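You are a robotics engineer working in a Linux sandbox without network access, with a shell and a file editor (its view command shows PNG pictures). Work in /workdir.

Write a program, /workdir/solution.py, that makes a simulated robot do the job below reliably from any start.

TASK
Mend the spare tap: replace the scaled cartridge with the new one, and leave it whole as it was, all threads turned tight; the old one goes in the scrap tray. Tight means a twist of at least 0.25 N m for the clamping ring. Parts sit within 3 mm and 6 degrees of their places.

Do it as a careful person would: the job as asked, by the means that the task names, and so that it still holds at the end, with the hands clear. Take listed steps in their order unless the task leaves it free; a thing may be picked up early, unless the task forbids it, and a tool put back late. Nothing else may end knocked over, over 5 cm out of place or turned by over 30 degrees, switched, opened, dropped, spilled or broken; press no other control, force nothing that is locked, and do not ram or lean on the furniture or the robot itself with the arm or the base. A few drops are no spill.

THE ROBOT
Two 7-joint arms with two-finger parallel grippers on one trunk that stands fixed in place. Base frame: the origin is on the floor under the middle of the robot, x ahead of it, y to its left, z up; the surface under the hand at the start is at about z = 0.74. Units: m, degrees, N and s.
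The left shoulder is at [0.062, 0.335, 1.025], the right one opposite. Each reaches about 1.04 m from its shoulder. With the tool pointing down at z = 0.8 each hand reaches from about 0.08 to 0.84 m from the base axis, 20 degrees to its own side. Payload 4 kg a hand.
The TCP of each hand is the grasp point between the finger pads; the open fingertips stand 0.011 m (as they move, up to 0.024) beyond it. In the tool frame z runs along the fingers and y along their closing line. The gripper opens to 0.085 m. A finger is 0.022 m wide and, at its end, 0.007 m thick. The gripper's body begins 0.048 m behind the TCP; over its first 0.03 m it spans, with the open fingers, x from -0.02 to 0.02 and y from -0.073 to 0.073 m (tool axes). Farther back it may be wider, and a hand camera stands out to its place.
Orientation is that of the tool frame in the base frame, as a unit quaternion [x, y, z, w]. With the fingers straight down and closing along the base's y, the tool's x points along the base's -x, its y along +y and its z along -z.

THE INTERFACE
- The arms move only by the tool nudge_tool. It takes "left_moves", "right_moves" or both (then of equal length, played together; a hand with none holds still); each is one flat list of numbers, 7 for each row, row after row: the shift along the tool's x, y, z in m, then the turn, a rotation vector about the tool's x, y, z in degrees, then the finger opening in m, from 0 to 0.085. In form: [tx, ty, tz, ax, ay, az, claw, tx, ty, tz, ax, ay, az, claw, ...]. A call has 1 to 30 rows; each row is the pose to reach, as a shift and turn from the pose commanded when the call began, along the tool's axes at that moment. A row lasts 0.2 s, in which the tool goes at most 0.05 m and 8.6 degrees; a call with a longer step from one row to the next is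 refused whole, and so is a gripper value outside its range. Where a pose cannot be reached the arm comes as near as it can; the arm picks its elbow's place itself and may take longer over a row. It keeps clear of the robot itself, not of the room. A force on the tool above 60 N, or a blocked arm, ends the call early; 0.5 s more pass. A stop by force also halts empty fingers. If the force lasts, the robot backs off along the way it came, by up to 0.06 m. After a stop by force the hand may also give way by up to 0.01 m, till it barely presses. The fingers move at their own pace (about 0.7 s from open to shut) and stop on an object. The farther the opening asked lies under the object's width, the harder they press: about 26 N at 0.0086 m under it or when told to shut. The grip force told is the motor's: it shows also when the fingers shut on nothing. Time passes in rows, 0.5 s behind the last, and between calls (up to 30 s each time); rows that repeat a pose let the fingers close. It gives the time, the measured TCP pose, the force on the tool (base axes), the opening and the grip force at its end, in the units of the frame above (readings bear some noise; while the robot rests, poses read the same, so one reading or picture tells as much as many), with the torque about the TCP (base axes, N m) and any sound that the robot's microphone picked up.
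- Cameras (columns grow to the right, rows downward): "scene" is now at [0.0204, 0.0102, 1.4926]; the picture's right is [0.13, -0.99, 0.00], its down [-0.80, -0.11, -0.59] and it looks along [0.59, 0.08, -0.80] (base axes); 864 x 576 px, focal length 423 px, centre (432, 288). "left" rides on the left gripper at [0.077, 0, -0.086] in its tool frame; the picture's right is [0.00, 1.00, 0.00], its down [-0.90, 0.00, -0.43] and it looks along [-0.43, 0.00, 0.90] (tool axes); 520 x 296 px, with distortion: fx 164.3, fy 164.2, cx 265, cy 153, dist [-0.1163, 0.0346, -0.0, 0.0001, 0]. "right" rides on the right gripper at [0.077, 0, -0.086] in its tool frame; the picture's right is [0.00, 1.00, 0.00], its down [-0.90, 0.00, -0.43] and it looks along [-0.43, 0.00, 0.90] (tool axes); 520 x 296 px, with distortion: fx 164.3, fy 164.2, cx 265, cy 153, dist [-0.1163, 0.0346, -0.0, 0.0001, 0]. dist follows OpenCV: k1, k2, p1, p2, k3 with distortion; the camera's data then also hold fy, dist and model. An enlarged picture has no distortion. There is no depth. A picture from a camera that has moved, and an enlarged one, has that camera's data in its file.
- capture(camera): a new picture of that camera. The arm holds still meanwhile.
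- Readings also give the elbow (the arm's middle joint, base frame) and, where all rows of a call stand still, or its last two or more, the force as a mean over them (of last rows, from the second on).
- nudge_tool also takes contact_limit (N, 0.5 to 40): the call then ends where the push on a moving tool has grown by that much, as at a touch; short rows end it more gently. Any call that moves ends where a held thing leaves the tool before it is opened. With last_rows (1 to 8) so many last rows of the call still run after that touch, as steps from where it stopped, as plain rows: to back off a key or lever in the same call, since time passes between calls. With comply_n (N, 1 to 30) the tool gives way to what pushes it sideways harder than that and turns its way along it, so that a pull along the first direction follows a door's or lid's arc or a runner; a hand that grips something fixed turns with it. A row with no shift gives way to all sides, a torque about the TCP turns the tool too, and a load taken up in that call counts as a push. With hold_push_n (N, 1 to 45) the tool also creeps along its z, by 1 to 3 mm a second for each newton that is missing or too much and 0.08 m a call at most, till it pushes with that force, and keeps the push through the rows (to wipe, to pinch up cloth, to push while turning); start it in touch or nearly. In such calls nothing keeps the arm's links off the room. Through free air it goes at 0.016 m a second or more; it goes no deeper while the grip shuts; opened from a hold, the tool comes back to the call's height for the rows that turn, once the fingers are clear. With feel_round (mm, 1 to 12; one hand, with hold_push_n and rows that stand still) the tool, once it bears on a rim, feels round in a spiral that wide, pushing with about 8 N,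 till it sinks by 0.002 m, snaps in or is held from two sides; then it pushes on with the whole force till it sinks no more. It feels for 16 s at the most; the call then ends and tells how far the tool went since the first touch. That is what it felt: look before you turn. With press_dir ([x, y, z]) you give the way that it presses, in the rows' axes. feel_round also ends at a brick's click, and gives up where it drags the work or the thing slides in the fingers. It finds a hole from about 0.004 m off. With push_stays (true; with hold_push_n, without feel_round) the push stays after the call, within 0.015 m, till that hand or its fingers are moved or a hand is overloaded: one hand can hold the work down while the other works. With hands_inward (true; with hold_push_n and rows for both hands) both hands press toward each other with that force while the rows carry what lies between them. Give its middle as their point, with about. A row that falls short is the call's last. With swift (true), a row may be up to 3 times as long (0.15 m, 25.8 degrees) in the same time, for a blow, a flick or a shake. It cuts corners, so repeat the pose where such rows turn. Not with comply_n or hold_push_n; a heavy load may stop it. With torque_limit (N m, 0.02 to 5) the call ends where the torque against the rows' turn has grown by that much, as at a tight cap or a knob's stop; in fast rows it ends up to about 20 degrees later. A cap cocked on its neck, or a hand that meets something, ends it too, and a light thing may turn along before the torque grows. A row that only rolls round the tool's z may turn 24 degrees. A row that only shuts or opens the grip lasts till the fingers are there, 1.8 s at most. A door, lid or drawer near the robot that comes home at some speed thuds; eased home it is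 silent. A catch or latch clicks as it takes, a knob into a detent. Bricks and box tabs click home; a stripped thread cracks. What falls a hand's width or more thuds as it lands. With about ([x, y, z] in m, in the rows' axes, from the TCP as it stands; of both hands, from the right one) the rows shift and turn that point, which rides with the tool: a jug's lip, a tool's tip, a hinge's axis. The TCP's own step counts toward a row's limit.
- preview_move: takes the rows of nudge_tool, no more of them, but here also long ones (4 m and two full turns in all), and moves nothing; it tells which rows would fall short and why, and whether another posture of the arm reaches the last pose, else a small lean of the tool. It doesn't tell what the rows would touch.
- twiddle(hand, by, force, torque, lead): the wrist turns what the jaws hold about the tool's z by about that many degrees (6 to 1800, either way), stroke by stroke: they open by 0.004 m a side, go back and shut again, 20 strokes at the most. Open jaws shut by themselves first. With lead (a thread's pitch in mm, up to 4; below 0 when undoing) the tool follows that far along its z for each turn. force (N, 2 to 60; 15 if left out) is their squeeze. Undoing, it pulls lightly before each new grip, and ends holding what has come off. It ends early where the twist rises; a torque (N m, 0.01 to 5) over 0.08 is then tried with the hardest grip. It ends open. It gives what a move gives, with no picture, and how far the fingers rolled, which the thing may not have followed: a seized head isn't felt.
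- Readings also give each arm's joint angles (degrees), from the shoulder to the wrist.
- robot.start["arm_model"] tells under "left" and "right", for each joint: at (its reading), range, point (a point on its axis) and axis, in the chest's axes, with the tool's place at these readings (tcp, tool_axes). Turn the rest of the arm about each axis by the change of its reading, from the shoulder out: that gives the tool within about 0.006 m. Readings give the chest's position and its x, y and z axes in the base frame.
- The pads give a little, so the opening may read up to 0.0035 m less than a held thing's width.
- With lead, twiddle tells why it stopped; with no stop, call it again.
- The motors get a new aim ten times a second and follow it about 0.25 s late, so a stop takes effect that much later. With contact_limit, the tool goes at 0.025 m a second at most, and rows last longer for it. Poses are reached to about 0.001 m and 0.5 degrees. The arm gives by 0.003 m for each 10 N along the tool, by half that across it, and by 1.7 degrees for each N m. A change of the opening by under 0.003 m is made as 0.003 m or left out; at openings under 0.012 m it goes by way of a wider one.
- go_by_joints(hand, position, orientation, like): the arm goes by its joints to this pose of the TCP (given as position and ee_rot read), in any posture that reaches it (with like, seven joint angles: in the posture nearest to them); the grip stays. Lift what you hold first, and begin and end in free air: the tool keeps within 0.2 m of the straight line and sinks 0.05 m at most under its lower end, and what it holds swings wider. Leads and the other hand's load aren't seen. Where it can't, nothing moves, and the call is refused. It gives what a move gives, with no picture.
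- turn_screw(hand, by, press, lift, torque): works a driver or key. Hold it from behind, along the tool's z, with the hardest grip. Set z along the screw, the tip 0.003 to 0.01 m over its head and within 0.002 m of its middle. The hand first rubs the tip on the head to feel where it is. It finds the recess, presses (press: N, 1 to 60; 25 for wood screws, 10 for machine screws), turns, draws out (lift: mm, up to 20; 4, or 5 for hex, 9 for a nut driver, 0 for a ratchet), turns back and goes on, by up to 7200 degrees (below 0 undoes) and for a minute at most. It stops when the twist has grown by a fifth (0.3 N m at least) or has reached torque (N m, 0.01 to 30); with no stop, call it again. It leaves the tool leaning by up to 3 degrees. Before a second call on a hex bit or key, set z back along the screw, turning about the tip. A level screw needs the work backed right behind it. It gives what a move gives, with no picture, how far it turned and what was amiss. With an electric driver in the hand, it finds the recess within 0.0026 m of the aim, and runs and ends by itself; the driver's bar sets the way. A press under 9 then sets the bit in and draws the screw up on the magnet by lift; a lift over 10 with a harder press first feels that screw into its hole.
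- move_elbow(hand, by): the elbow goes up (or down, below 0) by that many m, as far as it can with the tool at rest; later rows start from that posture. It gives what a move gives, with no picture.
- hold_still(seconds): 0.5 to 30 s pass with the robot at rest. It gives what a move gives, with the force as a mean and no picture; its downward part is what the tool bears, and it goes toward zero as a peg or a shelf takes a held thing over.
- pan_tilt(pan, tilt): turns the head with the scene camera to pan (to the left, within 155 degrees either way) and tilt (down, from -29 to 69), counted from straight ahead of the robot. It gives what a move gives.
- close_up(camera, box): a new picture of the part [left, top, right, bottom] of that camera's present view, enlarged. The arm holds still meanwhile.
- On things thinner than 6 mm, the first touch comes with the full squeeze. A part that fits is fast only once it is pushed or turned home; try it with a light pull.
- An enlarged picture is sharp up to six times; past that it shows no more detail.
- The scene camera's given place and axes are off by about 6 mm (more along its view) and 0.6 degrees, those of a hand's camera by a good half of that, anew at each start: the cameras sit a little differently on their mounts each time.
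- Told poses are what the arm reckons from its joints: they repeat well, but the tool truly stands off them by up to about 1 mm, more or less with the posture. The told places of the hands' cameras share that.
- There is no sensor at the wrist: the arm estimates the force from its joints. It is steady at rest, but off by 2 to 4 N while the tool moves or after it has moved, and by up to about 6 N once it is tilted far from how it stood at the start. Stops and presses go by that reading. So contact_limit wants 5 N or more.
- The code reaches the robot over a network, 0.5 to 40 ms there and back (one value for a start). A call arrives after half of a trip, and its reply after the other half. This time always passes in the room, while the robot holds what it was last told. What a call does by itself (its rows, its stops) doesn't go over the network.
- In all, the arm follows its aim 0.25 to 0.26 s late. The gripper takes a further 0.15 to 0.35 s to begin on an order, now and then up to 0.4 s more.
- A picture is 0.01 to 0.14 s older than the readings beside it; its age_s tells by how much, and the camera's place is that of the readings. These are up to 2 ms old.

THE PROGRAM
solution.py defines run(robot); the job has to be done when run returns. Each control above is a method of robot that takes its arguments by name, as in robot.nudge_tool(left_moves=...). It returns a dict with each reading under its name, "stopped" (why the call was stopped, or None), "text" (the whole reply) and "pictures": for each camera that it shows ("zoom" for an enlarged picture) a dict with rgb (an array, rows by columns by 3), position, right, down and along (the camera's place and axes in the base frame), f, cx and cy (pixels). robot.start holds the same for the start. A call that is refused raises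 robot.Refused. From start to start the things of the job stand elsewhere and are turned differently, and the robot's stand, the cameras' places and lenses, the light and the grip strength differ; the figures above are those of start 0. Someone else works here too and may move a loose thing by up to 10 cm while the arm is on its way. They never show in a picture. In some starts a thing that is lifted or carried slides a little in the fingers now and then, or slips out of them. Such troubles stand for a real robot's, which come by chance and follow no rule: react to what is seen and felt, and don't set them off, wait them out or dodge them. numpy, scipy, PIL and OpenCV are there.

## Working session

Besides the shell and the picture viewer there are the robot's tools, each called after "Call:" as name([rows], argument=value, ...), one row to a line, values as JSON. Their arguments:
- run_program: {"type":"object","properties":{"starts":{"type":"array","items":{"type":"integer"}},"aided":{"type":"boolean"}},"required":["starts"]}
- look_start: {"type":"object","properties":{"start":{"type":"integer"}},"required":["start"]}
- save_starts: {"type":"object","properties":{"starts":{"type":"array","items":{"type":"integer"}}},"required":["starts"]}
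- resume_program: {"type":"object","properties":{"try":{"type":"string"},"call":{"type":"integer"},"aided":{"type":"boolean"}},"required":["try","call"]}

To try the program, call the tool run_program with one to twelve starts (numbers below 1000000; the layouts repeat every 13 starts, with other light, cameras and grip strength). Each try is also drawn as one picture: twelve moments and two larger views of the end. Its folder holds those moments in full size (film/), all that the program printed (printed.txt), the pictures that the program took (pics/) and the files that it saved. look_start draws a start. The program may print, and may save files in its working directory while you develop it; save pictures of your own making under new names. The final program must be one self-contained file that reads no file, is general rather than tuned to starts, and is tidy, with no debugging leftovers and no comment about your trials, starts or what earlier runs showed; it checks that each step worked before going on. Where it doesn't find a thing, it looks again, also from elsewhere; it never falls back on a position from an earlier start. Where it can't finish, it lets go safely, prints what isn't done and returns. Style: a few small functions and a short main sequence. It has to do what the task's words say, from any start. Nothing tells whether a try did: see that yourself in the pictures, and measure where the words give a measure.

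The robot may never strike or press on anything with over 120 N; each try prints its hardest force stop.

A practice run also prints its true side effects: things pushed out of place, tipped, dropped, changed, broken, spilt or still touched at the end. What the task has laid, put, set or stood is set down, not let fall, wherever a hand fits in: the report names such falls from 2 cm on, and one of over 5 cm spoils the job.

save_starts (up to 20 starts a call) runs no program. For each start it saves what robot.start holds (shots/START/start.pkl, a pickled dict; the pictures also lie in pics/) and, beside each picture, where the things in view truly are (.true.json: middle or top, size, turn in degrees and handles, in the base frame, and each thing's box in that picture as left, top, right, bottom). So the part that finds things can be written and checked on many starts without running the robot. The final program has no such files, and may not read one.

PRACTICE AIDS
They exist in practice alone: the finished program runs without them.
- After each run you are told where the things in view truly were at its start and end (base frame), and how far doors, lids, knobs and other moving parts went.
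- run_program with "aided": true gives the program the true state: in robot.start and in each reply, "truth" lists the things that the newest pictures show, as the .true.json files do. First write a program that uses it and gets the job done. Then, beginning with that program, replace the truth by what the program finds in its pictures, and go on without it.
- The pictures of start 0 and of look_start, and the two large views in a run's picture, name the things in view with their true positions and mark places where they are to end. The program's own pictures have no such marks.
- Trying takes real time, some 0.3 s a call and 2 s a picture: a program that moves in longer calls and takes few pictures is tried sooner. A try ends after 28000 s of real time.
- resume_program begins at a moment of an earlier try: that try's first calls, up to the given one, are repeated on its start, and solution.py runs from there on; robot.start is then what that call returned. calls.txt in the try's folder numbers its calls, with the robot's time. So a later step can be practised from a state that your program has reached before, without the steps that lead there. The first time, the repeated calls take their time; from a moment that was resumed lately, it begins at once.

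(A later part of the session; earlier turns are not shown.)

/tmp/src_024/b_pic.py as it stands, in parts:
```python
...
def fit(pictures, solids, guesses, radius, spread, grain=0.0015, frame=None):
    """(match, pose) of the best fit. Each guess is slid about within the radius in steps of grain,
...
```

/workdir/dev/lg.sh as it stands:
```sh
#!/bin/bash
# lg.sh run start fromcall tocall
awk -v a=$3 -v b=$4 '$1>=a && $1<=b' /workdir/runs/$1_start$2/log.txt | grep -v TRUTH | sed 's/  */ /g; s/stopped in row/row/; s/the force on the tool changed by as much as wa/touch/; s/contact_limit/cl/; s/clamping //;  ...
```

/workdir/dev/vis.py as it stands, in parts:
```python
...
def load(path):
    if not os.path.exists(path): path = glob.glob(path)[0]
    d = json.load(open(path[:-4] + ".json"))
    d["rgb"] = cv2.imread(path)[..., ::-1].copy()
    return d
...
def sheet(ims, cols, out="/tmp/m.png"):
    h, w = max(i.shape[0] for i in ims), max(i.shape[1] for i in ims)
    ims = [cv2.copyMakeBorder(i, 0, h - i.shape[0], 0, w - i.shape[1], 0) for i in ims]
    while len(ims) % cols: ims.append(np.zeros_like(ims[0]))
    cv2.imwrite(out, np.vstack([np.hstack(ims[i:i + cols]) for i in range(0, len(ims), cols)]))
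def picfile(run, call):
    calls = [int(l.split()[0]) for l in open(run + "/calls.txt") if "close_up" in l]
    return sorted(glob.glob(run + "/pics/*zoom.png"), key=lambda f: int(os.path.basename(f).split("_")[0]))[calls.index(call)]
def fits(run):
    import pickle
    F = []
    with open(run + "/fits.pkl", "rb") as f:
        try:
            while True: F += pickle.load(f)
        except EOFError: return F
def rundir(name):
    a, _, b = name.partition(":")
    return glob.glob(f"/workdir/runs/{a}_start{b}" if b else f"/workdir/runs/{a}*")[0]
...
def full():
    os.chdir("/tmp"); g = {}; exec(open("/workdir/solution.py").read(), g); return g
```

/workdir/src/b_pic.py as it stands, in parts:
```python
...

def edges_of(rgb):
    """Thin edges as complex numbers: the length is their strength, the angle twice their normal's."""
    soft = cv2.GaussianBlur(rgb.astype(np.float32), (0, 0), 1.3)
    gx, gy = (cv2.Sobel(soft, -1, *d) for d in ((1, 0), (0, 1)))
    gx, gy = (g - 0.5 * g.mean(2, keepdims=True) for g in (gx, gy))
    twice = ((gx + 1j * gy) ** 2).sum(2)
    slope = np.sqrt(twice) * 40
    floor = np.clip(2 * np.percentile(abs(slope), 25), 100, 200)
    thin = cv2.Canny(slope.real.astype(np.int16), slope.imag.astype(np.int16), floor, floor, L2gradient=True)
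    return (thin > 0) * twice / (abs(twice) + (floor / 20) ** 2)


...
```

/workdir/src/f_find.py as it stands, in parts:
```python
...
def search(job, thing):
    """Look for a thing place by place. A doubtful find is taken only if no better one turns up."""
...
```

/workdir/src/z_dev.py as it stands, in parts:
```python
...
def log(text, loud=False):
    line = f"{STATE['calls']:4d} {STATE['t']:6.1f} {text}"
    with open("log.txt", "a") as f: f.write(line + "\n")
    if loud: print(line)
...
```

```bash
cd /workdir/dev && export OMP_NUM_THREADS=1; W=190 ./lg.sh 025 45 498 500 | grep -E "FIT|FOUND|MISH|LUG"; W=190 ./lg.sh 025 47 490 493 | grep -E "FIT|FOUND|MISH|LUG";  W=190 ./lg.sh 025 46 346 348 | grep -E "FIT|FOUND|MISH|LUG"; W=190 ./lg.sh 025 43 422 425 | grep -E "FIT|FOUND|MISH|LUG"; W=150 ./lg.sh 025 40 257 300 | grep -E "FIT|FOUND|MISH|LUG"
```

```text
 499 924.3 FIT 173 ring match=0.39 col=0.80 p=[ 0.5826 -0.2647 0.7493] h=-1.6 tilt=0.0 TRUE [0.581, -0.267, 0.755] yaw 96.0 tilt 180 err=[1.6 2.3 1.8]
 499 924.3 FIT 174 ring match=0.66 col=0.83 p=[ 0.582 -0.2697 0.749 ] h=-1.0 tilt=2.8 TRUE [0.581, -0.267, 0.755] yaw 96.0 tilt 180 err=[ 0.9 -2.4 1.5]
 499 924.3 FIT 175 ring match=0.20 col=0.55 p=[ 0.5819 -0.2571 0.7724] h=95.6 tilt=90.0 TRUE [0.581, -0.267, 0.755] yaw 96.0 tilt 180 err=[ 1.6 2.4 17.4]
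 499 924.3 FIT 176 ring match=0.25 col=0.55 p=[ 0.5819 -0.2565 0.7726] h=-89.2 tilt=101.5 TRUE [0.581, -0.267, 0.755] yaw 96.0 tilt 180 err=[ 1.6 3.1 16.1]
 499 924.3 FIT 177 ring match=0.61 col=0.80 p=[ 0.582 -0.2693 0.7643] h=-179.0 tilt=180.0 TRUE [0.581, -0.267, 0.755] yaw 96.0 tilt 180 err=[ 1. -2.3 1.8]
 499 924.3 FIT 178 ring match=0.61 col=0.80 p=[ 0.5818 -0.269 0.7643] h=-178.4 tilt=178.7 TRUE [0.581, -0.267, 0.755] yaw 96.0 tilt 180 err=[ 0.9 -2.2 1.8]
 499 924.3 FOUND ring views 3 at [ 0.5738 -0.2646 0.7643] match 0.61 [ 0.5826 -0.2647 0.7568] tilt 0 TRUE [0.581, -0.267, 0.755] tilt 180
 492 1081.7 FIT 174 ring match=0.57 col=0.92 p=[0.5942 0.1007 0.7483] h=-8.3 tilt=0.0 TRUE [0.594, 0.099, 0.755] yaw 110.0 tilt 180 err=[0.2 1.7 0.8]
 492 1081.7 FIT 175 ring match=0.62 col=0.92 p=[0.5934 0.1004 0.7484] h=-7.8 tilt=1.9 TRUE [0.594, 0.099, 0.755] yaw 110.0 tilt 180 err=[-0.4 1.5 0.9]
 492 1081.7 FIT 176 ring match=0.11 col=0.00 p=[0.5831 0.1418 0.7754] h=74.2 tilt=90.0 TRUE [0.594, 0.099, 0.755] yaw 110.0 tilt 180 err=[-12.9 35.6 20.4]
 492 1081.7 FIT 177 ring match=0.42 col=0.96 p=[0.5955 0.1005 0.7673] h=-179.9 tilt=180.0 TRUE [0.594, 0.099, 0.755] yaw 110.0 tilt 180 err=[1.5 1.5 4.8]
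 492 1081.7 FIT 178 ring match=0.51 col=0.97 p=[0.5937 0.1007 0.767 ] h=-180.0 tilt=179.0 TRUE [0.594, 0.099, 0.755] yaw 110.0 tilt 180 err=[-0.2 1.6 4.5]
 492 1081.7 FIT 179 ring match=0.33 col=0.93 p=[0.5946 0.0949 0.7724] h=77.4 tilt=152.0 TRUE [0.594, 0.099, 0.755] yaw 110.0 tilt 180 err=[ 1.3 -0.7 10.8]
 492 1081.7 FIT 180 ring match=0.42 col=0.97 p=[0.5944 0.0976 0.7687] h=77.3 tilt=163.3 TRUE [0.594, 0.099, 0.755] yaw 110.0 tilt 180 err=[1.1 0.7 6.5]
 492 1081.7 FOUND ring views 3 at [0.587 0.107 0.7633] match 0.57 [0.5942 0.1007 0.7558] tilt 0 TRUE [0.594, 0.099, 0.755] tilt 180
 347 689.3 FIT 111 ring match=0.59 col=0.85 p=[ 0.4608 -0.0759 0.7403] h=-0.2 tilt=0.0 TRUE [0.462, -0.075, 0.747] yaw -153.0 tilt 180 err=[-1.2 -0.9 0.8]
 347 689.3 FIT 112 ring match=0.70 col=0.88 p=[ 0.4608 -0.0751 0.7384] h=0.3 tilt=1.5 TRUE [0.462, -0.075, 0.747] yaw -153.0 tilt 180 err=[-1.2 -0.3 -1.1]
 347 689.3 FIT 113 ring match=0.14 col=0.60 p=[ 0.463 -0.0876 0.7634] h=-82.7 tilt=90.0 TRUE [0.462, -0.075, 0.747] yaw -153.0 tilt 180 err=[ 0. -5.2 16.4]
 347 689.3 FIT 114 ring match=0.59 col=1.00 p=[ 0.4609 -0.076 0.7553] h=179.8 tilt=180.0 TRUE [0.462, -0.075, 0.747] yaw -153.0 tilt 180 err=[-1.1 -1. 0.8]
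 347 689.3 FIT 115 ring match=0.62 col=1.00 p=[ 0.4609 -0.0758 0.7541] h=179.6 tilt=179.0 TRUE [0.462, -0.075, 0.747] yaw -153.0 tilt 180 err=[-1.1 -0.6 -0.4]
 347 689.3 FOUND ring views 3 at [ 0.4548 -0.0679 0.7553] match 0.65 [ 0.4608 -0.0759 0.7478] tilt 0 TRUE [0.462, -0.075, 0.747] tilt 180
 424 904.7 FIT 151 ring match=0.59 col=0.85 p=[0.4096 0.1215 0.7405] h=-1.6 tilt=0.0 TRUE [0.41, 0.121, 0.747] yaw -7.0 tilt 180 err=[-0.4 0.5 1. ]
 424 904.7 FIT 152 ring match=0.68 col=0.86 p=[0.4103 0.1224 0.7388] h=-2.8 tilt=1.9 TRUE [0.41, 0.121, 0.747] yaw -7.0 tilt 180 err=[ 0. 1.3 -0.7]
 424 904.7 FIT 153 ring match=0.19 col=0.62 p=[0.4024 0.1118 0.7636] h=-138.0 tilt=90.0 TRUE [0.41, 0.121, 0.747] yaw -7.0 tilt 180 err=[-2.1 -4.2 16.6]
 424 904.7 FIT 154 ring match=0.22 col=0.58 p=[0.3991 0.1114 0.7657] h=31.9 tilt=98.8 TRUE [0.41, 0.121, 0.747] yaw -7.0 tilt 180 err=[-5.6 -4.4 17.6]
 424 904.7 FIT 155 ring match=0.54 col=1.00 p=[0.4103 0.122 0.7555] h=179.4 tilt=180.0 TRUE [0.41, 0.121, 0.747] yaw -7.0 tilt 180 err=[0.3 1. 1. ]
 424 904.7 FIT 156 ring match=0.59 col=1.00 p=[0.4099 0.122 0.7549] h=178.6 tilt=178.2 TRUE [0.41, 0.121, 0.747] yaw -7.0 tilt 180 err=[0.1 1.1 0.4]
 424 904.7 FOUND ring views 3 at [0.3997 0.1193 0.7555] match 0.63 [0.4096 0.1215 0.748 ] tilt 0 TRUE [0.41, 0.121, 0.747] tilt 180
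 267 498.5 FIT 81 ring match=0.58 col=1.00 p=[0.3658 0.1844 0.7397] h=-0.1 tilt=0.0 TRUE [0.366, 0.184, 0.747] yaw -78.0 tilt 0 err=[-0.2 0.4 0.2]
 267 498.5 FIT 82 ring match=0.60 col=1.00 p=[0.3663 0.1847 0.7389] h=-0.4 tilt=1.7 TRUE [0.366, 0.184, 0.747] yaw -78.0 tilt 0 err=[ 0. 0.7 -0.6]
 267 498.5 FIT 83 ring match=0.14 col=0.56 p=[0.363 0.1777 0.7628] h=-130.7 tilt=90.0 TRUE [0.366, 0.184, 0.747] yaw -78.0 tilt 0 err=[ 1.8 -0.6 15.8]
 267 498.5 FIT 84 ring match=0.41 col=0.81 p=[0.3659 0.1845 0.7547] h=-179.8 tilt=180.0 TRUE [0.366, 0.184, 0.747] yaw -78.0 tilt 0 err=[-0.1 0.5 0.2]
 267 498.5 FIT 85 ring match=0.42 col=0.82 p=[0.3658 0.1846 0.7543] h=-179.1 tilt=178.2 TRUE [0.366, 0.184, 0.747] yaw -78.0 tilt 0 err=[-0. 0.7 -0.2]
 267 498.5 FOUND ring views 3 at [0.3534 0.1875 0.7547] match 0.58 [0.3658 0.1844 0.7472] tilt 0 TRUE [0.366, 0.184, 0.747] tilt 0
 270 505.9 FIT 86 ring match=0.61 col=1.00 p=[0.3657 0.1832 0.7397] h=0.2 tilt=0.0 TRUE [0.366, 0.184, 0.747] yaw -78.0 tilt 0 err=[-0.3 -0.8 0.2]
 270 505.9 FIT 87 ring match=0.61 col=1.00 p=[0.3657 0.1834 0.7397] h=0.5 tilt=0.6 TRUE [0.366, 0.184, 0.747] yaw -78.0 tilt 0 err=[-0.3 -0.7 0.2]
 289 537.0 FIT 88 ring match=0.73 col=1.00 p=[0.4112 0.2165 0.7397] h=0.5 tilt=0.0 TRUE [0.411, 0.215, 0.747] yaw -108.0 tilt 0 err=[0.2 1.5 0.2]
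 289 537.0 FIT 89 ring match=0.74 col=1.00 p=[0.4112 0.2168 0.7391] h=0.6 tilt=0.9 TRUE [0.411, 0.215, 0.747] yaw -108.0 tilt 0 err=[ 0.2 1.7 -0.4]
 289 537.0 FIT 90 ring match=0.10 col=0.58 p=[0.4148 0.2099 0.7628] h=-66.9 tilt=90.0 TRUE [0.411, 0.215, 0.747] yaw -108.0 tilt 0 err=[ 0.9 1.8 15.8]
 289 537.0 FIT 91 ring match=0.47 col=0.84 p=[0.4113 0.2165 0.7547] h=-179.7 tilt=180.0 TRUE [0.411, 0.215, 0.747] yaw -108.0 tilt 0 err=[0.3 1.5 0.2]
 289 537.0 FIT 92 ring match=0.48 col=0.83 p=[0.4112 0.2164 0.7544] h=-179.7 tilt=178.7 TRUE [0.411, 0.215, 0.747] yaw -108.0 tilt 0 err=[ 0.3 1.6 -0.
 289 537.0 FOUND ring views 3 at [0.4014 0.2195 0.7547] match 0.73 [0.4112 0.2165 0.7472] tilt 0 TRUE [0.411, 0.215, 0.747] tilt 0
 292 545.2 FIT 93 ring match=0.59 col=1.00 p=[0.4117 0.2152 0.7397] h=0.0 tilt=0.0 TRUE [0.411, 0.215, 0.747] yaw -108.0 tilt 0 err=[0.7 0.2 0.2]
 292 545.2 FIT 94 ring match=0.60 col=1.00 p=[0.4117 0.2152 0.7399] h=-0.1 tilt=0.7 TRUE [0.411, 0.215, 0.747] yaw -108.0 tilt 0 err=[0.7 0.1 0.4]
```

```bash
cd /workdir/dev && export OMP_NUM_THREADS=1; sed -n 140,165p /tmp/src_022/f_find.py; cat > vw.py <<'E'
"""vw.py run:start:fit[b|e] ... : crops of all views of a logged fit"""
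from vis import *
ims = []; g = None
for a in sys.argv[1:]:
    r, s, k = a.split(":"); run = rundir(f"{r}:{s}"); mode = k[-1]; f = fits(run)[int(k.rstrip("be"))]
    for call, camera, px, _ in f["views"]:
        raw = cv2.imread(picfile(run, call - 1))
        if not len(px): continue
        c = px.mean(); h = int(max(abs(px - c).max() * float(os.environ.get("M", 1.4)), 20)); z = 150 / h
        M = np.array([[z, 0, 150 - z * c.real], [0, z, 150 - z * c.imag]])
        im = cv2.warpAffine(raw, M, (300, 300), flags=cv2.INTER_CUBIC)
        if mode == "e":
            g = g or full(); e = cv2.warpAffine(np.abs(g["edges_of"](raw[..., ::-1])).astype(np.float32), M, (300, 300), flags=cv2.INTER_NEAREST)[..., None]
            im = (im * (1 - e) + np.array([255, 0, 255]) * e).astype(np.uint8)
        for p in [] if mode == "b" else (px - c) * z + 150 + 150j:
            cv2.circle(im, (int(p.real * 16), int(p.imag * 16)), 12, (0, 255, 0), -1, cv2.LINE_AA, 4)
        cv2.putText(im, f"{a} {f['match']:.2f} r{h}", (4, 14), 0, 0.45, (0, 255, 255), 1, cv2.LINE_AA)
        ims.append(im)
sheet(ims, int(os.environ.get("C", 6)))
E
python3 vw.py 025:46:111b 025:46:114e 025:47:174b 025:47:177e 025:40:88b 025:40:88e
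```

```text
    raise Stuck(f"the {thing.name} was not found")


def identify(job, thing, found):
    """Check a find from close by and from one side, and tell which way a standing cartridge's lug points."""
    match, m = best_of(found)
    if thing.seat:
        place = apply(m, thing.middle)
        thing.pose, arm = m, arm_for(job, place)
        arm.opening = arm.opening if arm.part else WIDE
        camera_over(job, arm, place, place[2] + 0.055, 0 if thing is job.new else 0.075)
        picture = look_at(job, arm, thing)
        match, m = best_of((0.2 * far + 0.8 * near, m) for (far, _), (near, m) in zip(found, find(job, picture, thing, [place], 0.015)))
        log(f"IDENT {thing.name} {match:.2f} tilt {0 if m is None else tilt_of(m):.0f}")  #dev
    if match < SEEN:
        return False
    if thing is job.new and tilt_of(m) < 45:
        _, m = judge(job, picture, thing, [m @ pose(heading=h) for h in range(0, 90, 10)], 0.0015, FLAT)
        lug = grid((0.019, 0.0195), (-0.001, 0, 0.001)) + (0, 0, 0.036)
        m = max((m @ pose(heading=h) for h in range(0, 360, 90)), key=lambda n: picture.colour(thing.colour, apply(n, lug)).mean())
        log_lug(job, picture, thing, m, lug)  #dev
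    job.note(thing, m)
    return True


def biggest_patch(picture, colour, height):
```

View /tmp/m.png

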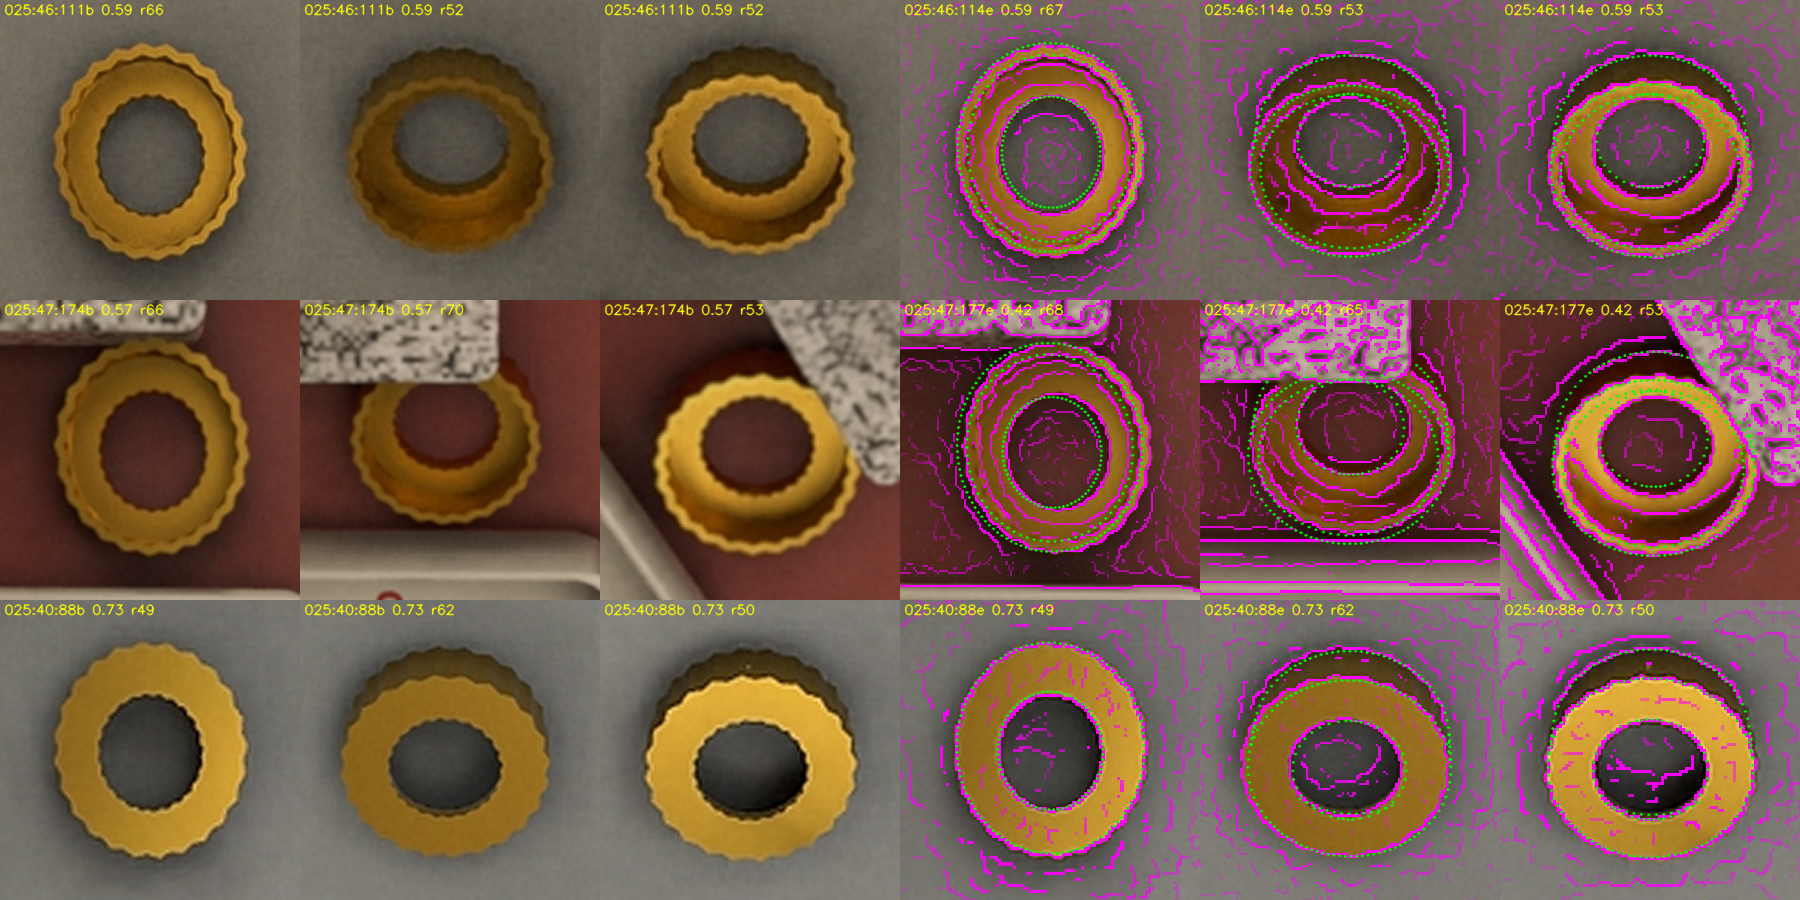

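```bash
cd /workdir/dev && export OMP_NUM_THREADS=1; for x in "46 510 560" "42 788 850" "43 524 560" "47 600 640" "45 590 620"; do echo == $x; W=170 ./lg.sh 025 $x | grep -E "FOUND|MISH|CHANGE|DROP"; done;  W=170 ./lg.sh 025 46 510 522 | grep -E "FIT"
```

```text
== 46 510 560
 510 963.6 DROPPED scaled [0.473, -0.004, 0.758] yaw 139.0 tilt 90
 511 963.6 CHANGE [ 0.4428 -0.2719 0.7553] 0.72
 520 974.7 FOUND scaled views 3 at [ 0.4428 -0.2719 0.7553] match 0.11 [ 0.4453 -0.287 0.7592] tilt 90 TRUE [0.473, -0.004, 0.758] tilt 90
 520 974.7 CHANGE [ 0.5508 -0.1119 0.7633] 0.60
 529 987.2 FOUND scaled views 3 at [ 0.5508 -0.1119 0.7633] match 0.15 [ 0.5676 -0.1352 0.7805] tilt 28 TRUE [0.473, -0.004, 0.758] tilt 90
 529 987.2 CHANGE [ 0.5468 -0.0719 0.7633] 0.50
 538 1004.8 FOUND scaled views 3 at [ 0.5468 -0.0719 0.7633] match 0.11 [ 0.5497 -0.0941 0.7764] tilt 132 TRUE [0.473, -0.004, 0.758] tilt 90
 538 1004.8 CHANGE [0.4068 0.0201 0.7553] 0.46
 547 1022.4 FOUND scaled views 3 at [0.4068 0.0201 0.7553] match 0.14 [0.4285 0.0087 0.7684] tilt 132 TRUE [0.473, -0.004, 0.758] tilt 90
 557 1042.5 FOUND scaled views 3 at [ 0.6029 -0.0793 0.7653] match 0.15 [ 0.6158 -0.0816 0.767 ] tilt 112 TRUE [0.473, -0.004, 0.758] tilt 90
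== 42 788 850
 788 1626.5 DROPPED scaled [0.48, 0.06, 0.757] yaw -155.0 tilt 90
 789 1626.5 CHANGE [ 0.4613 -0.0797 0.7555] 0.76
 798 1639.3 FOUND scaled views 3 at [ 0.4613 -0.0797 0.7555] match 0.12 [ 0.4806 -0.0904 0.7594] tilt 90 TRUE [0.48, 0.06, 0.757] tilt 90
 798 1639.3 CHANGE [0.5073 0.0476 0.7555] 0.34
 808 1653.0 FOUND scaled views 3 at [0.5073 0.0476 0.7555] match 0.33 [0.4802 0.0598 0.7594] tilt 90 TRUE [0.48, 0.06, 0.757] tilt 90
 808 1653.0 CHANGE [0.4317 0.0728 0.7555] 0.31
 817 1672.1 FOUND scaled views 3 at [0.4317 0.0728 0.7555] match 0.11 [0.4399 0.0694 0.7713] tilt 68 TRUE [0.48, 0.06, 0.757] tilt 90
 817 1672.1 CHANGE [ 0.5012 -0.0843 0.7555] 0.28
 826 1688.3 FOUND scaled views 3 at [ 0.5012 -0.0843 0.7555] match 0.12 [ 0.4813 -0.0929 0.7594] tilt 90 TRUE [0.48, 0.06, 0.757] tilt 90
 842 1731.6 CHANGE [ 0.4492 -0.0835 0.7555] 0.73
== 43 524 560
 524 1095.5 DROPPED scaled [0.442, -0.007, 0.758] yaw -68.0 tilt 90
 525 1095.5 CHANGE [ 0.7583 -0.1493 0.7555] 0.60
 536 1117.5 FOUND scaled views 3 at [ 0.7583 -0.1493 0.7555] match 0.13 [ 0.7869 -0.1251 0.7686] tilt 132 TRUE [0.442, -0.007, 0.758] tilt 90
 536 1117.5 CHANGE [ 0.7265 -0.1736 0.7635] 0.52
 545 1142.2 FOUND scaled views 3 at [ 0.7265 -0.1736 0.7635] match 0.00 [ 0.7227 -0.177 0.776 ] tilt 0 TRUE [0.442, -0.007, 0.758] tilt 90
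 545 1142.2 CHANGE [ 0.7699 -0.1091 0.7555] 0.47
 555 1169.4 FOUND scaled views 3 at [ 0.7699 -0.1091 0.7555] match 0.14 [ 0.776 -0.1321 0.776 ] tilt 0 TRUE [0.442, -0.007, 0.758] tilt 90
 555 1169.4 CHANGE [0.543 0.1927 0.7675] 0.46
== 47 600 640
 600 1305.2 DROPPED scaled [0.555, -0.136, 0.765] yaw -173.0 tilt 90
 601 1305.2 CHANGE [ 0.547 -0.129 0.7633] 0.74
 610 1323.7 FOUND scaled views 3 at [ 0.547 -0.129 0.7633] match 0.36 [ 0.5539 -0.1341 0.7672] tilt 90 TRUE [0.555, -0.136, 0.765] tilt 90
 610 1323.7 CHANGE [ 0.551 -0.169 0.7633] 0.40
 620 1351.8 FOUND scaled views 3 at [ 0.551 -0.169 0.7633] match 0.07 [ 0.5568 -0.1484 0.7838] tilt 0 TRUE [0.555, -0.136, 0.765] tilt 90
 620 1351.8 CHANGE [0.591 0.135 0.7673] 0.31
 629 1367.0 FOUND scaled views 3 at [0.591 0.135 0.7673] match 0.13 [0.5776 0.1501 0.7804] tilt 132 TRUE [0.555, -0.136, 0.765] tilt 90
 629 1367.0 CHANGE [ 0.587 -0.145 0.7633] 0.28
 639 1392.2 FOUND scaled views 3 at [ 0.587 -0.145 0.7633] match 0.29 [ 0.5544 -0.1341 0.7672] tilt 90 TRUE [0.555, -0.136, 0.765] tilt 90
== 45 590 620
 590 1094.8 DROPPED scaled [0.437, -0.091, 0.759] yaw -73.0 tilt 90
 591 1094.8 CHANGE [ 0.4498 -0.0886 0.7563] 0.45
 600 1107.8 FOUND scaled views 3 at [ 0.4498 -0.0886 0.7563] match 0.38 [ 0.4384 -0.0925 0.7602] tilt 90 TRUE [0.437, -0.091, 0.759] tilt 90
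 600 1107.8 CHANGE [ 0.4018 -0.0966 0.7563] 0.41
 609 1126.8 FOUND scaled views 3 at [ 0.4018 -0.0966 0.7563] match 0.15 [ 0.4288 -0.1194 0.7694] tilt 132 TRUE [0.437, -0.091, 0.759] tilt 90
 609 1126.8 CHANGE [ 0.5778 -0.5326 0.7563] 0.40
 618 1145.3 FOUND scaled views 3 at [ 0.5778 -0.5326 0.7563] match 0.03 [ 0.6044 -0.5048 0.7602] tilt 90 TRUE [0.437, -0.091, 0.759] tilt 90
 520 974.7 FIT 151 scaled match=0.52 col=0.20 p=[ 0.4361 -0.2731 0.7403] h=55.3 tilt=0.0 TRUE [0.473, -0.004, 0.758] yaw 139.0 tilt 90 err=[ -36.9 -268.9 17.8]
 520 974.7 FIT 152 scaled match=0.11 col=0.93 p=[ 0.4254 -0.2577 0.7577] h=124.1 tilt=90.0 TRUE [0.473, -0.004, 0.758] yaw 139.0 tilt 90 err=[ -33.1 -279.4 1.2]
```

```bash
cd /workdir/dev && export OMP_NUM_THREADS=1; cat > fk.py <<'E'
"""fk.py run:start:call -> index of best fit at that call"""
from ft import *
for a in sys.argv[1:]:
    r, s, c = a.split(":"); run = rundir(f"{r}:{s}")
    L = [l.split() for l in open(run + "/log.txt") if " FIT " in l]
    c0 = max(int(l[0]) for l in L if int(l[0]) <= int(c.rstrip("be")))
    L = [(float(re.search(r"match=([-0-9.]+)", " ".join(l))[1]) * (float(re.search(r"col=([-0-9.]+)", " ".join(l))[1]) > 0.3), l[3]) for l in L if int(l[0]) == c0]
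    print(f"{r}:{s}:{max(L)[1]}" + (c[-1] if c[-1] in "be" else ""), end=" ")
E
python3 vw.py $(python3 fk.py 025:42:808b 025:42:808e 025:47:610b 025:47:610e 025:45:600b 025:45:600e)
```

```text
(no output)
```

View /tmp/m.png

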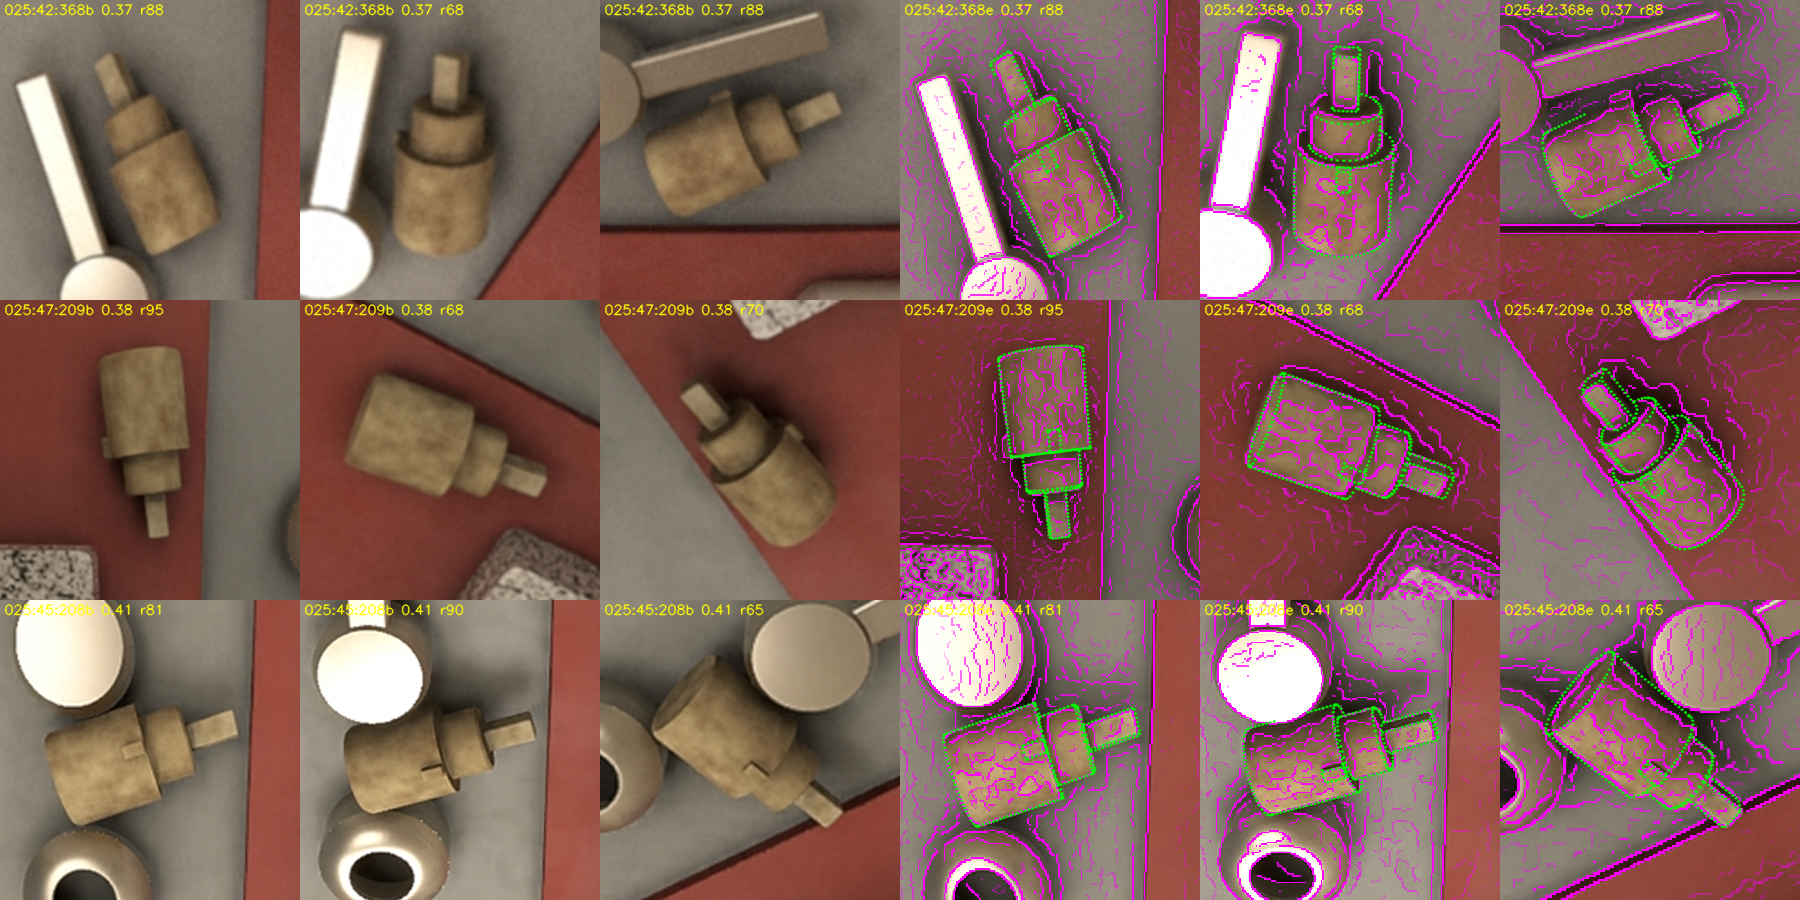

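```bash
cd /workdir/dev && export OMP_NUM_THREADS=1; python3 - <<'E'
import json, glob
for d in sorted(glob.glob('/workdir/shots/*'), key=lambda s:int(s.split('/')[-1]))[:14]:
    f = glob.glob(d+'/**/*scene*.true.json', recursive=True)
    T = json.load(open(f[0])); T = T if isinstance(T, list) else T.get('things', T)
    T = {t['name']: t for t in T}
    b, l = T.get('red work board'), T.get('spare tap leaflet')
    print(d[-2:], b and b['centre'], l and (l['centre'], l.get('size'), l.get('yaw'), l.get('tilt')), [n for n in T if n not in ('red work board','spare tap leaflet','new cartridge','domed shroud','mixer lever','scrap tray','spare tap','tap scrap')])
E
W=170 ./lg.sh 025 40 424 492 | grep -E "FOUND|MISH|CHANGE|DROP"; W=170 ./lg.sh 025 43 106 118 | grep -E "FOUND|MISH|CHANGE|DROP"; W=170 ./lg.sh 025 46 62 82 | grep -E "FOUND|MISH|CHANGE|DROP"; W=200 ./lg.sh 025 40 267 292 | grep -v FIT
```

```text
/0 None None []
/1 None None []
/2 [0.663, -0.065, 0.744] None []
/3 None None []
/4 None None []
/5 None None []
/6 None None []
/7 None None []
/8 None None []
/9 None None []
10 None None []
11 None None []
12 None None []
 424 776.8 DROPPED scaled [0.76, 0.012, 0.759] yaw 0.0 tilt 90
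 425 776.8 CHANGE [0.4014 0.2155 0.7547] 0.80
 434 789.0 FOUND scaled views 3 at [0.4014 0.2155 0.7547] match 0.00 [0.4155 0.2104 0.7752] tilt 0 TRUE [0.76, 0.012, 0.759] tilt 90
 434 789.0 CHANGE [0.5534 0.2395 0.7667] 0.72
 443 801.3 FOUND scaled views 3 at [0.5534 0.2395 0.7667] match 0.25 [0.5439 0.2453 0.7798] tilt 132 TRUE [0.76, 0.012, 0.759] tilt 90
 443 801.3 CHANGE [0.5294 0.2075 0.7667] 0.54
 452 817.6 FOUND scaled views 3 at [0.5294 0.2075 0.7667] match 0.26 [0.5358 0.2252 0.7758] tilt 132 TRUE [0.76, 0.012, 0.759] tilt 90
 452 817.6 CHANGE [0.5214 0.2635 0.7667] 0.51
 461 837.1 FOUND scaled views 3 at [0.5214 0.2635 0.7667] match 0.24 [0.5486 0.2456 0.7758] tilt 132 TRUE [0.76, 0.012, 0.759] tilt 90
 470 863.6 FOUND scaled views 3 at [ 0.6102 -0.04 0.7647] match 0.14 [ 0.5978 -0.0343 0.7785] tilt 68 TRUE [0.76, 0.012, 0.759] tilt 90
 479 880.5 FOUND scaled views 3 at [0.5935 0.0601 0.8927] match 0.28 [0.5938 0.0562 0.8797] tilt 29 TRUE [0.76, 0.012, 0.759] tilt 90
 491 918.4 FOUND scaled views 3 at [0.7596 0.0125 0.7666] match 0.39 [0.7592 0.0122 0.7586] tilt 90 TRUE [0.76, 0.012, 0.759] tilt 90
 106 203.2 DROPPED lever [0.757, -0.156, 0.76] yaw -127.0 tilt 90
 107 203.2 CHANGE [ 0.7623 -0.1452 0.7555] 0.60
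 117 223.2 FOUND lever views 3 at [ 0.7623 -0.1452 0.7555] match 0.51 [ 0.7547 -0.1529 0.7622] tilt 90 TRUE [0.757, -0.156, 0.76] tilt 90
 62 117.8 DROPPED lever [0.562, -0.106, 0.761] yaw 6.0 tilt 180
 63 117.8 CHANGE [ 0.4428 -0.2719 0.7553] 0.72
 72 129.0 FOUND lever views 3 at [ 0.4428 -0.2719 0.7553] match 0.00 [ 0.4155 -0.2996 0.7532] tilt 0 TRUE [0.562, -0.106, 0.761] tilt 180
 72 129.0 CHANGE [ 0.5548 -0.1119 0.7633] 0.60
 81 144.1 FOUND lever views 3 at [ 0.5548 -0.1119 0.7633] match 0.60 [ 0.5624 -0.1069 0.7612] tilt 180 TRUE [0.562, -0.106, 0.761] tilt 180
 267 498.5 FOUND ring views 3 at [0.3534 0.1875 0.7547] match 0.58 [0.3658 0.1844 0.7472] tilt 0 TRUE [0.366, 0.184, 0.747] tilt 0
 268 504.9 l p=[0.369 0.17 0.8047] h=-75.6 tilt=14.8 err=[-0.3 -1.3 -0.8] F=[0.7, 2.4, 1.1] Tz=-0.11 w=0.0684 wr=30 q56=13,44 
 271 507.0 l p=[0.3689 0.1717 0.8009] h=-74.6 tilt=14.7 err=[-0. 0.4 0.2] F=[0.3, 1.3, 0.5] Tz=-0.15 w=0.0684 wr=30 q56=13,43 
 272 509.4 l p=[0.3665 0.18 0.7671] h=-74.5 tilt=15.2 err=[-0.1 -0.1 0.2] F=[1.6, 0.4, 0.4] Tz=0.03 w=0.0684 wr=28 q56=14,37 {'cl': 8} 
 273 511.2 l p=[0.3665 0.18 0.767 ] h=-74.5 tilt=15.2 err= F=[1.6, 0.4, 0.4] Tz=0.02 w=0.0475 wr=28 q56=14,37 
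 274 514.1 l p=[0.3692 0.1686 0.8101] h=-74.5 tilt=15.2 err=[-0.3 -0. -0.3] F=[1.0, 0.7, -0.9] Tz=-0.12 w=0.0475 wr=29 q56=13,46 {'cl': 10} 
 275 516.2 l p=[0.4113 0.2118 0.7969] h=-104.9 tilt=15.4 err=[ 0.8 -0.4 -0.1] F=[-0.4, 1.1, -0.1] Tz=0.05 w=0.0475 wr=50 q56=28,36 
 276 518.8 l p=[0.4106 0.2118 0.7669] h=-104.9 tilt=15.4 err=[ 0.1 -0.4 7.9] F=[0.5, 0.2, 1.5] Tz=-0.04 w=0.0475 wr=47 q56=30,30 {'cl': 6} ['row 10 (left hand): touchs asked; the commanded ']
 276 518.8 set down ring high -0.0001
 277 520.2 l p=[0.4106 0.2118 0.7669] h=-104.9 tilt=15.4 err= F=[0.5, 0.4, 1.3] Tz=-0.05 w=0.0679 wr=47 q56=30,30 
 278 521.1 l p=[0.4066 0.2013 0.811 ] h=-104.9 tilt=15.3 err=[-0.8 1. 0.7] F=[1.7, 2.1, -1.8] Tz=-0.35 w=0.0679 wr=50 q56=27,38 
 279 525.1 l p=[0.3615 0.3302 1.0848] h=-59.8 tilt=0.3 err=[ 1.5 0.2 -0.2] F=[0.1, -0.1, 0.6] Tz=-0.06 w=0.0679 wr=60 q56=0,81 
 280 525.1 CHANGE [0.4014 0.2195 0.7547] 0.79
 281 528.2 l p=[0.3628 0.2858 0.9739] h=-59.8 tilt=0.2 err=[-0. -0.4 -0.8] F=[-0.1, 0.7, 1.2] Tz=-0.24 w=0.0848 wr=52 q56=0,59 
 284 532.0 l p=[0.4011 0.1127 0.9745] h=-89.8 tilt=0.2 err=[-0.3 0. -0.2] F=[-0.9, 1.6, 0.3] Tz=-0.12 w=0.0848 wr=54 q56=4,63 
 287 535.9 l p=[0.4943 0.165 0.9744] h=-30.4 tilt=0.4 err=[ 0.5 -1.1 -0.3] F=[-0.8, 0.2, 0.1] Tz=-0.17 w=0.0848 wr=12 q56=-2,68 
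 289 537.0 FOUND ring views 3 at [0.4014 0.2195 0.7547] match 0.73 [0.4112 0.2165 0.7472] tilt 0 TRUE [0.411, 0.215, 0.747] tilt 0
 290 544.1 l p=[0.4072 0.2031 0.8049] h=-104.1 tilt=14.8 err=[-0.6 -0.2 -0.6] F=[-0.2, 0.4, 0.4] Tz=-0.06 w=0.0679 wr=49 q56=27,37 
```

```bash
cd /workdir/dev && export OMP_NUM_THREADS=1; python3 - <<'E'
import pickle, glob
seen = {}
for p in sorted(glob.glob('/workdir/runs/0[12]*/fits.pkl')):
    s = p.split('start')[1].split('/')[0]
    if s in seen: continue
    F = []
    try:
        with open(p,'rb') as f:
            while True: F += pickle.load(f)
    except Exception: pass
    T = {}
    for f in F[:12]: T.update(f.get('all') or {})
    if 'spare tap leaflet' in T and 'spare tap' in T:
        l = T['spare tap leaflet']; seen[s] = 1
        print(s, int(s)%13, 'dx', round(l['centre'][0]-T['spare tap']['centre'][0]-0.02,3), 'dy', round(l['centre'][1]-T['spare tap']['centre'][1],3), l['centre'], l.get('size'), l.get('yaw'), l.get('tilt'), [k for k in T if k not in ('red work board','spare tap leaflet','new cartridge','domed shroud','mixer lever','scrap tray','spare tap','tap scrap')])
E
```

```text
10 10 dx 0.285 dy 0.084 [0.898, 0.16, 0.873] [0.42, 0.193, 0.265] -90.0 0 []
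12 12 dx 0.271 dy 0.04 [0.984, -0.083, 0.873] [0.42, 0.193, 0.265] -94.0 0 []
5 5 dx 0.262 dy -0.074 [0.925, -0.048, 0.873] [0.42, 0.193, 0.265] -93.0 0 []
13 0 dx 0.281 dy 0.113 [0.944, 0.14, 0.873] [0.42, 0.193, 0.265] -86.0 0 []
14 1 dx 0.255 dy -0.046 [0.868, -0.02, 0.873] [0.42, 0.193, 0.265] -90.0 0 []
15 2 dx 0.283 dy -0.009 [0.946, -0.083, 0.873] [0.42, 0.193, 0.265] -86.0 0 []
16 3 dx 0.275 dy 0.074 [0.938, 0.001, 0.873] [0.42, 0.193, 0.265] -86.0 0 []
17 4 dx 0.27 dy 0.055 [0.883, 0.081, 0.873] [0.42, 0.193, 0.265] -88.0 0 []
18 5 dx 0.262 dy -0.074 [0.925, -0.048, 0.873] [0.42, 0.193, 0.265] -93.0 0 []
19 6 dx 0.28 dy 0.09 [0.893, -0.034, 0.873] [0.42, 0.193, 0.265] -85.0 0 []
20 7 dx 0.264 dy -0.04 [0.927, -0.063, 0.873] [0.42, 0.193, 0.265] -91.0 0 []
21 8 dx 0.27 dy -0.054 [0.933, -0.077, 0.873] [0.42, 0.193, 0.265] -88.0 0 []
22 9 dx 0.273 dy 0.016 [0.936, 0.043, 0.873] [0.42, 0.193, 0.265] -86.0 0 []
23 10 dx 0.285 dy 0.084 [0.898, 0.16, 0.873] [0.42, 0.193, 0.265] -90.0 0 []
24 11 dx 0.294 dy -0.004 [0.957, -0.028, 0.873] [0.42, 0.193, 0.265] -91.0 0 []
25 12 dx 0.271 dy 0.041 [0.984, -0.083, 0.873] [0.42, 0.193, 0.265] -94.0 0 []
26 0 dx 0.281 dy 0.114 [0.944, 0.14, 0.873] [0.42, 0.193, 0.265] -86.0 0 []
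27 1 dx 0.255 dy -0.046 [0.868, -0.019, 0.873] [0.42, 0.193, 0.265] -90.0 0 []
28 2 dx 0.283 dy -0.009 [0.946, -0.083, 0.873] [0.42, 0.193, 0.265] -86.0 0 ['clamping ring', 'scaled cartridge']
29 3 dx 0.275 dy 0.074 [0.938, 0.001, 0.873] [0.42, 0.193, 0.265] -86.0 0 ['clamping ring', 'scaled cartridge']
30 4 dx 0.258 dy 0.062 [0.883, 0.081, 0.873] [0.42, 0.193, 0.265] -88.0 0 []
31 5 dx 0.262 dy -0.074 [0.925, -0.048, 0.873] [0.42, 0.193, 0.265] -93.0 0 []
32 6 dx 0.28 dy 0.09 [0.893, -0.034, 0.873] [0.42, 0.193, 0.265] -85.0 0 ['clamping ring', 'scaled cartridge']
33 7 dx 0.264 dy -0.039 [0.927, -0.063, 0.873] [0.42, 0.193, 0.265] -91.0 0 ['clamping ring', 'scaled cartridge']
35 9 dx 0.273 dy 0.016 [0.936, 0.043, 0.873] [0.42, 0.193, 0.265] -86.0 0 []
38 12 dx 0.271 dy 0.04 [0.984, -0.083, 0.873] [0.42, 0.193, 0.265] -94.0 0 []
39 0 dx 0.281 dy 0.113 [0.944, 0.14, 0.873] [0.42, 0.193, 0.265] -86.0 0 []
41 2 dx 0.283 dy -0.01 [0.946, -0.083, 0.873] [0.42, 0.193, 0.265] -86.0 0 []
44 5 dx 0.262 dy -0.074 [0.925, -0.048, 0.873] [0.42, 0.193, 0.265] -93.0 0 []
40 1 dx 0.255 dy -0.046 [0.868, -0.019, 0.873] [0.42, 0.193, 0.265] -90.0 0 []
42 3 dx 0.275 dy 0.074 [0.938, 0.001, 0.873] [0.42, 0.193, 0.265] -86.0 0 []
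43 4 dx 0.27 dy 0.055 [0.883, 0.081, 0.873] [0.42, 0.193, 0.265] -88.0 0 []
45 6 dx 0.28 dy 0.089 [0.893, -0.034, 0.873] [0.42, 0.193, 0.265] -85.0 0 []
46 7 dx 0.264 dy -0.04 [0.927, -0.063, 0.873] [0.42, 0.193, 0.265] -91.0 0 []
47 8 dx 0.27 dy -0.054 [0.933, -0.077, 0.873] [0.42, 0.193, 0.265] -88.0 0 []
```

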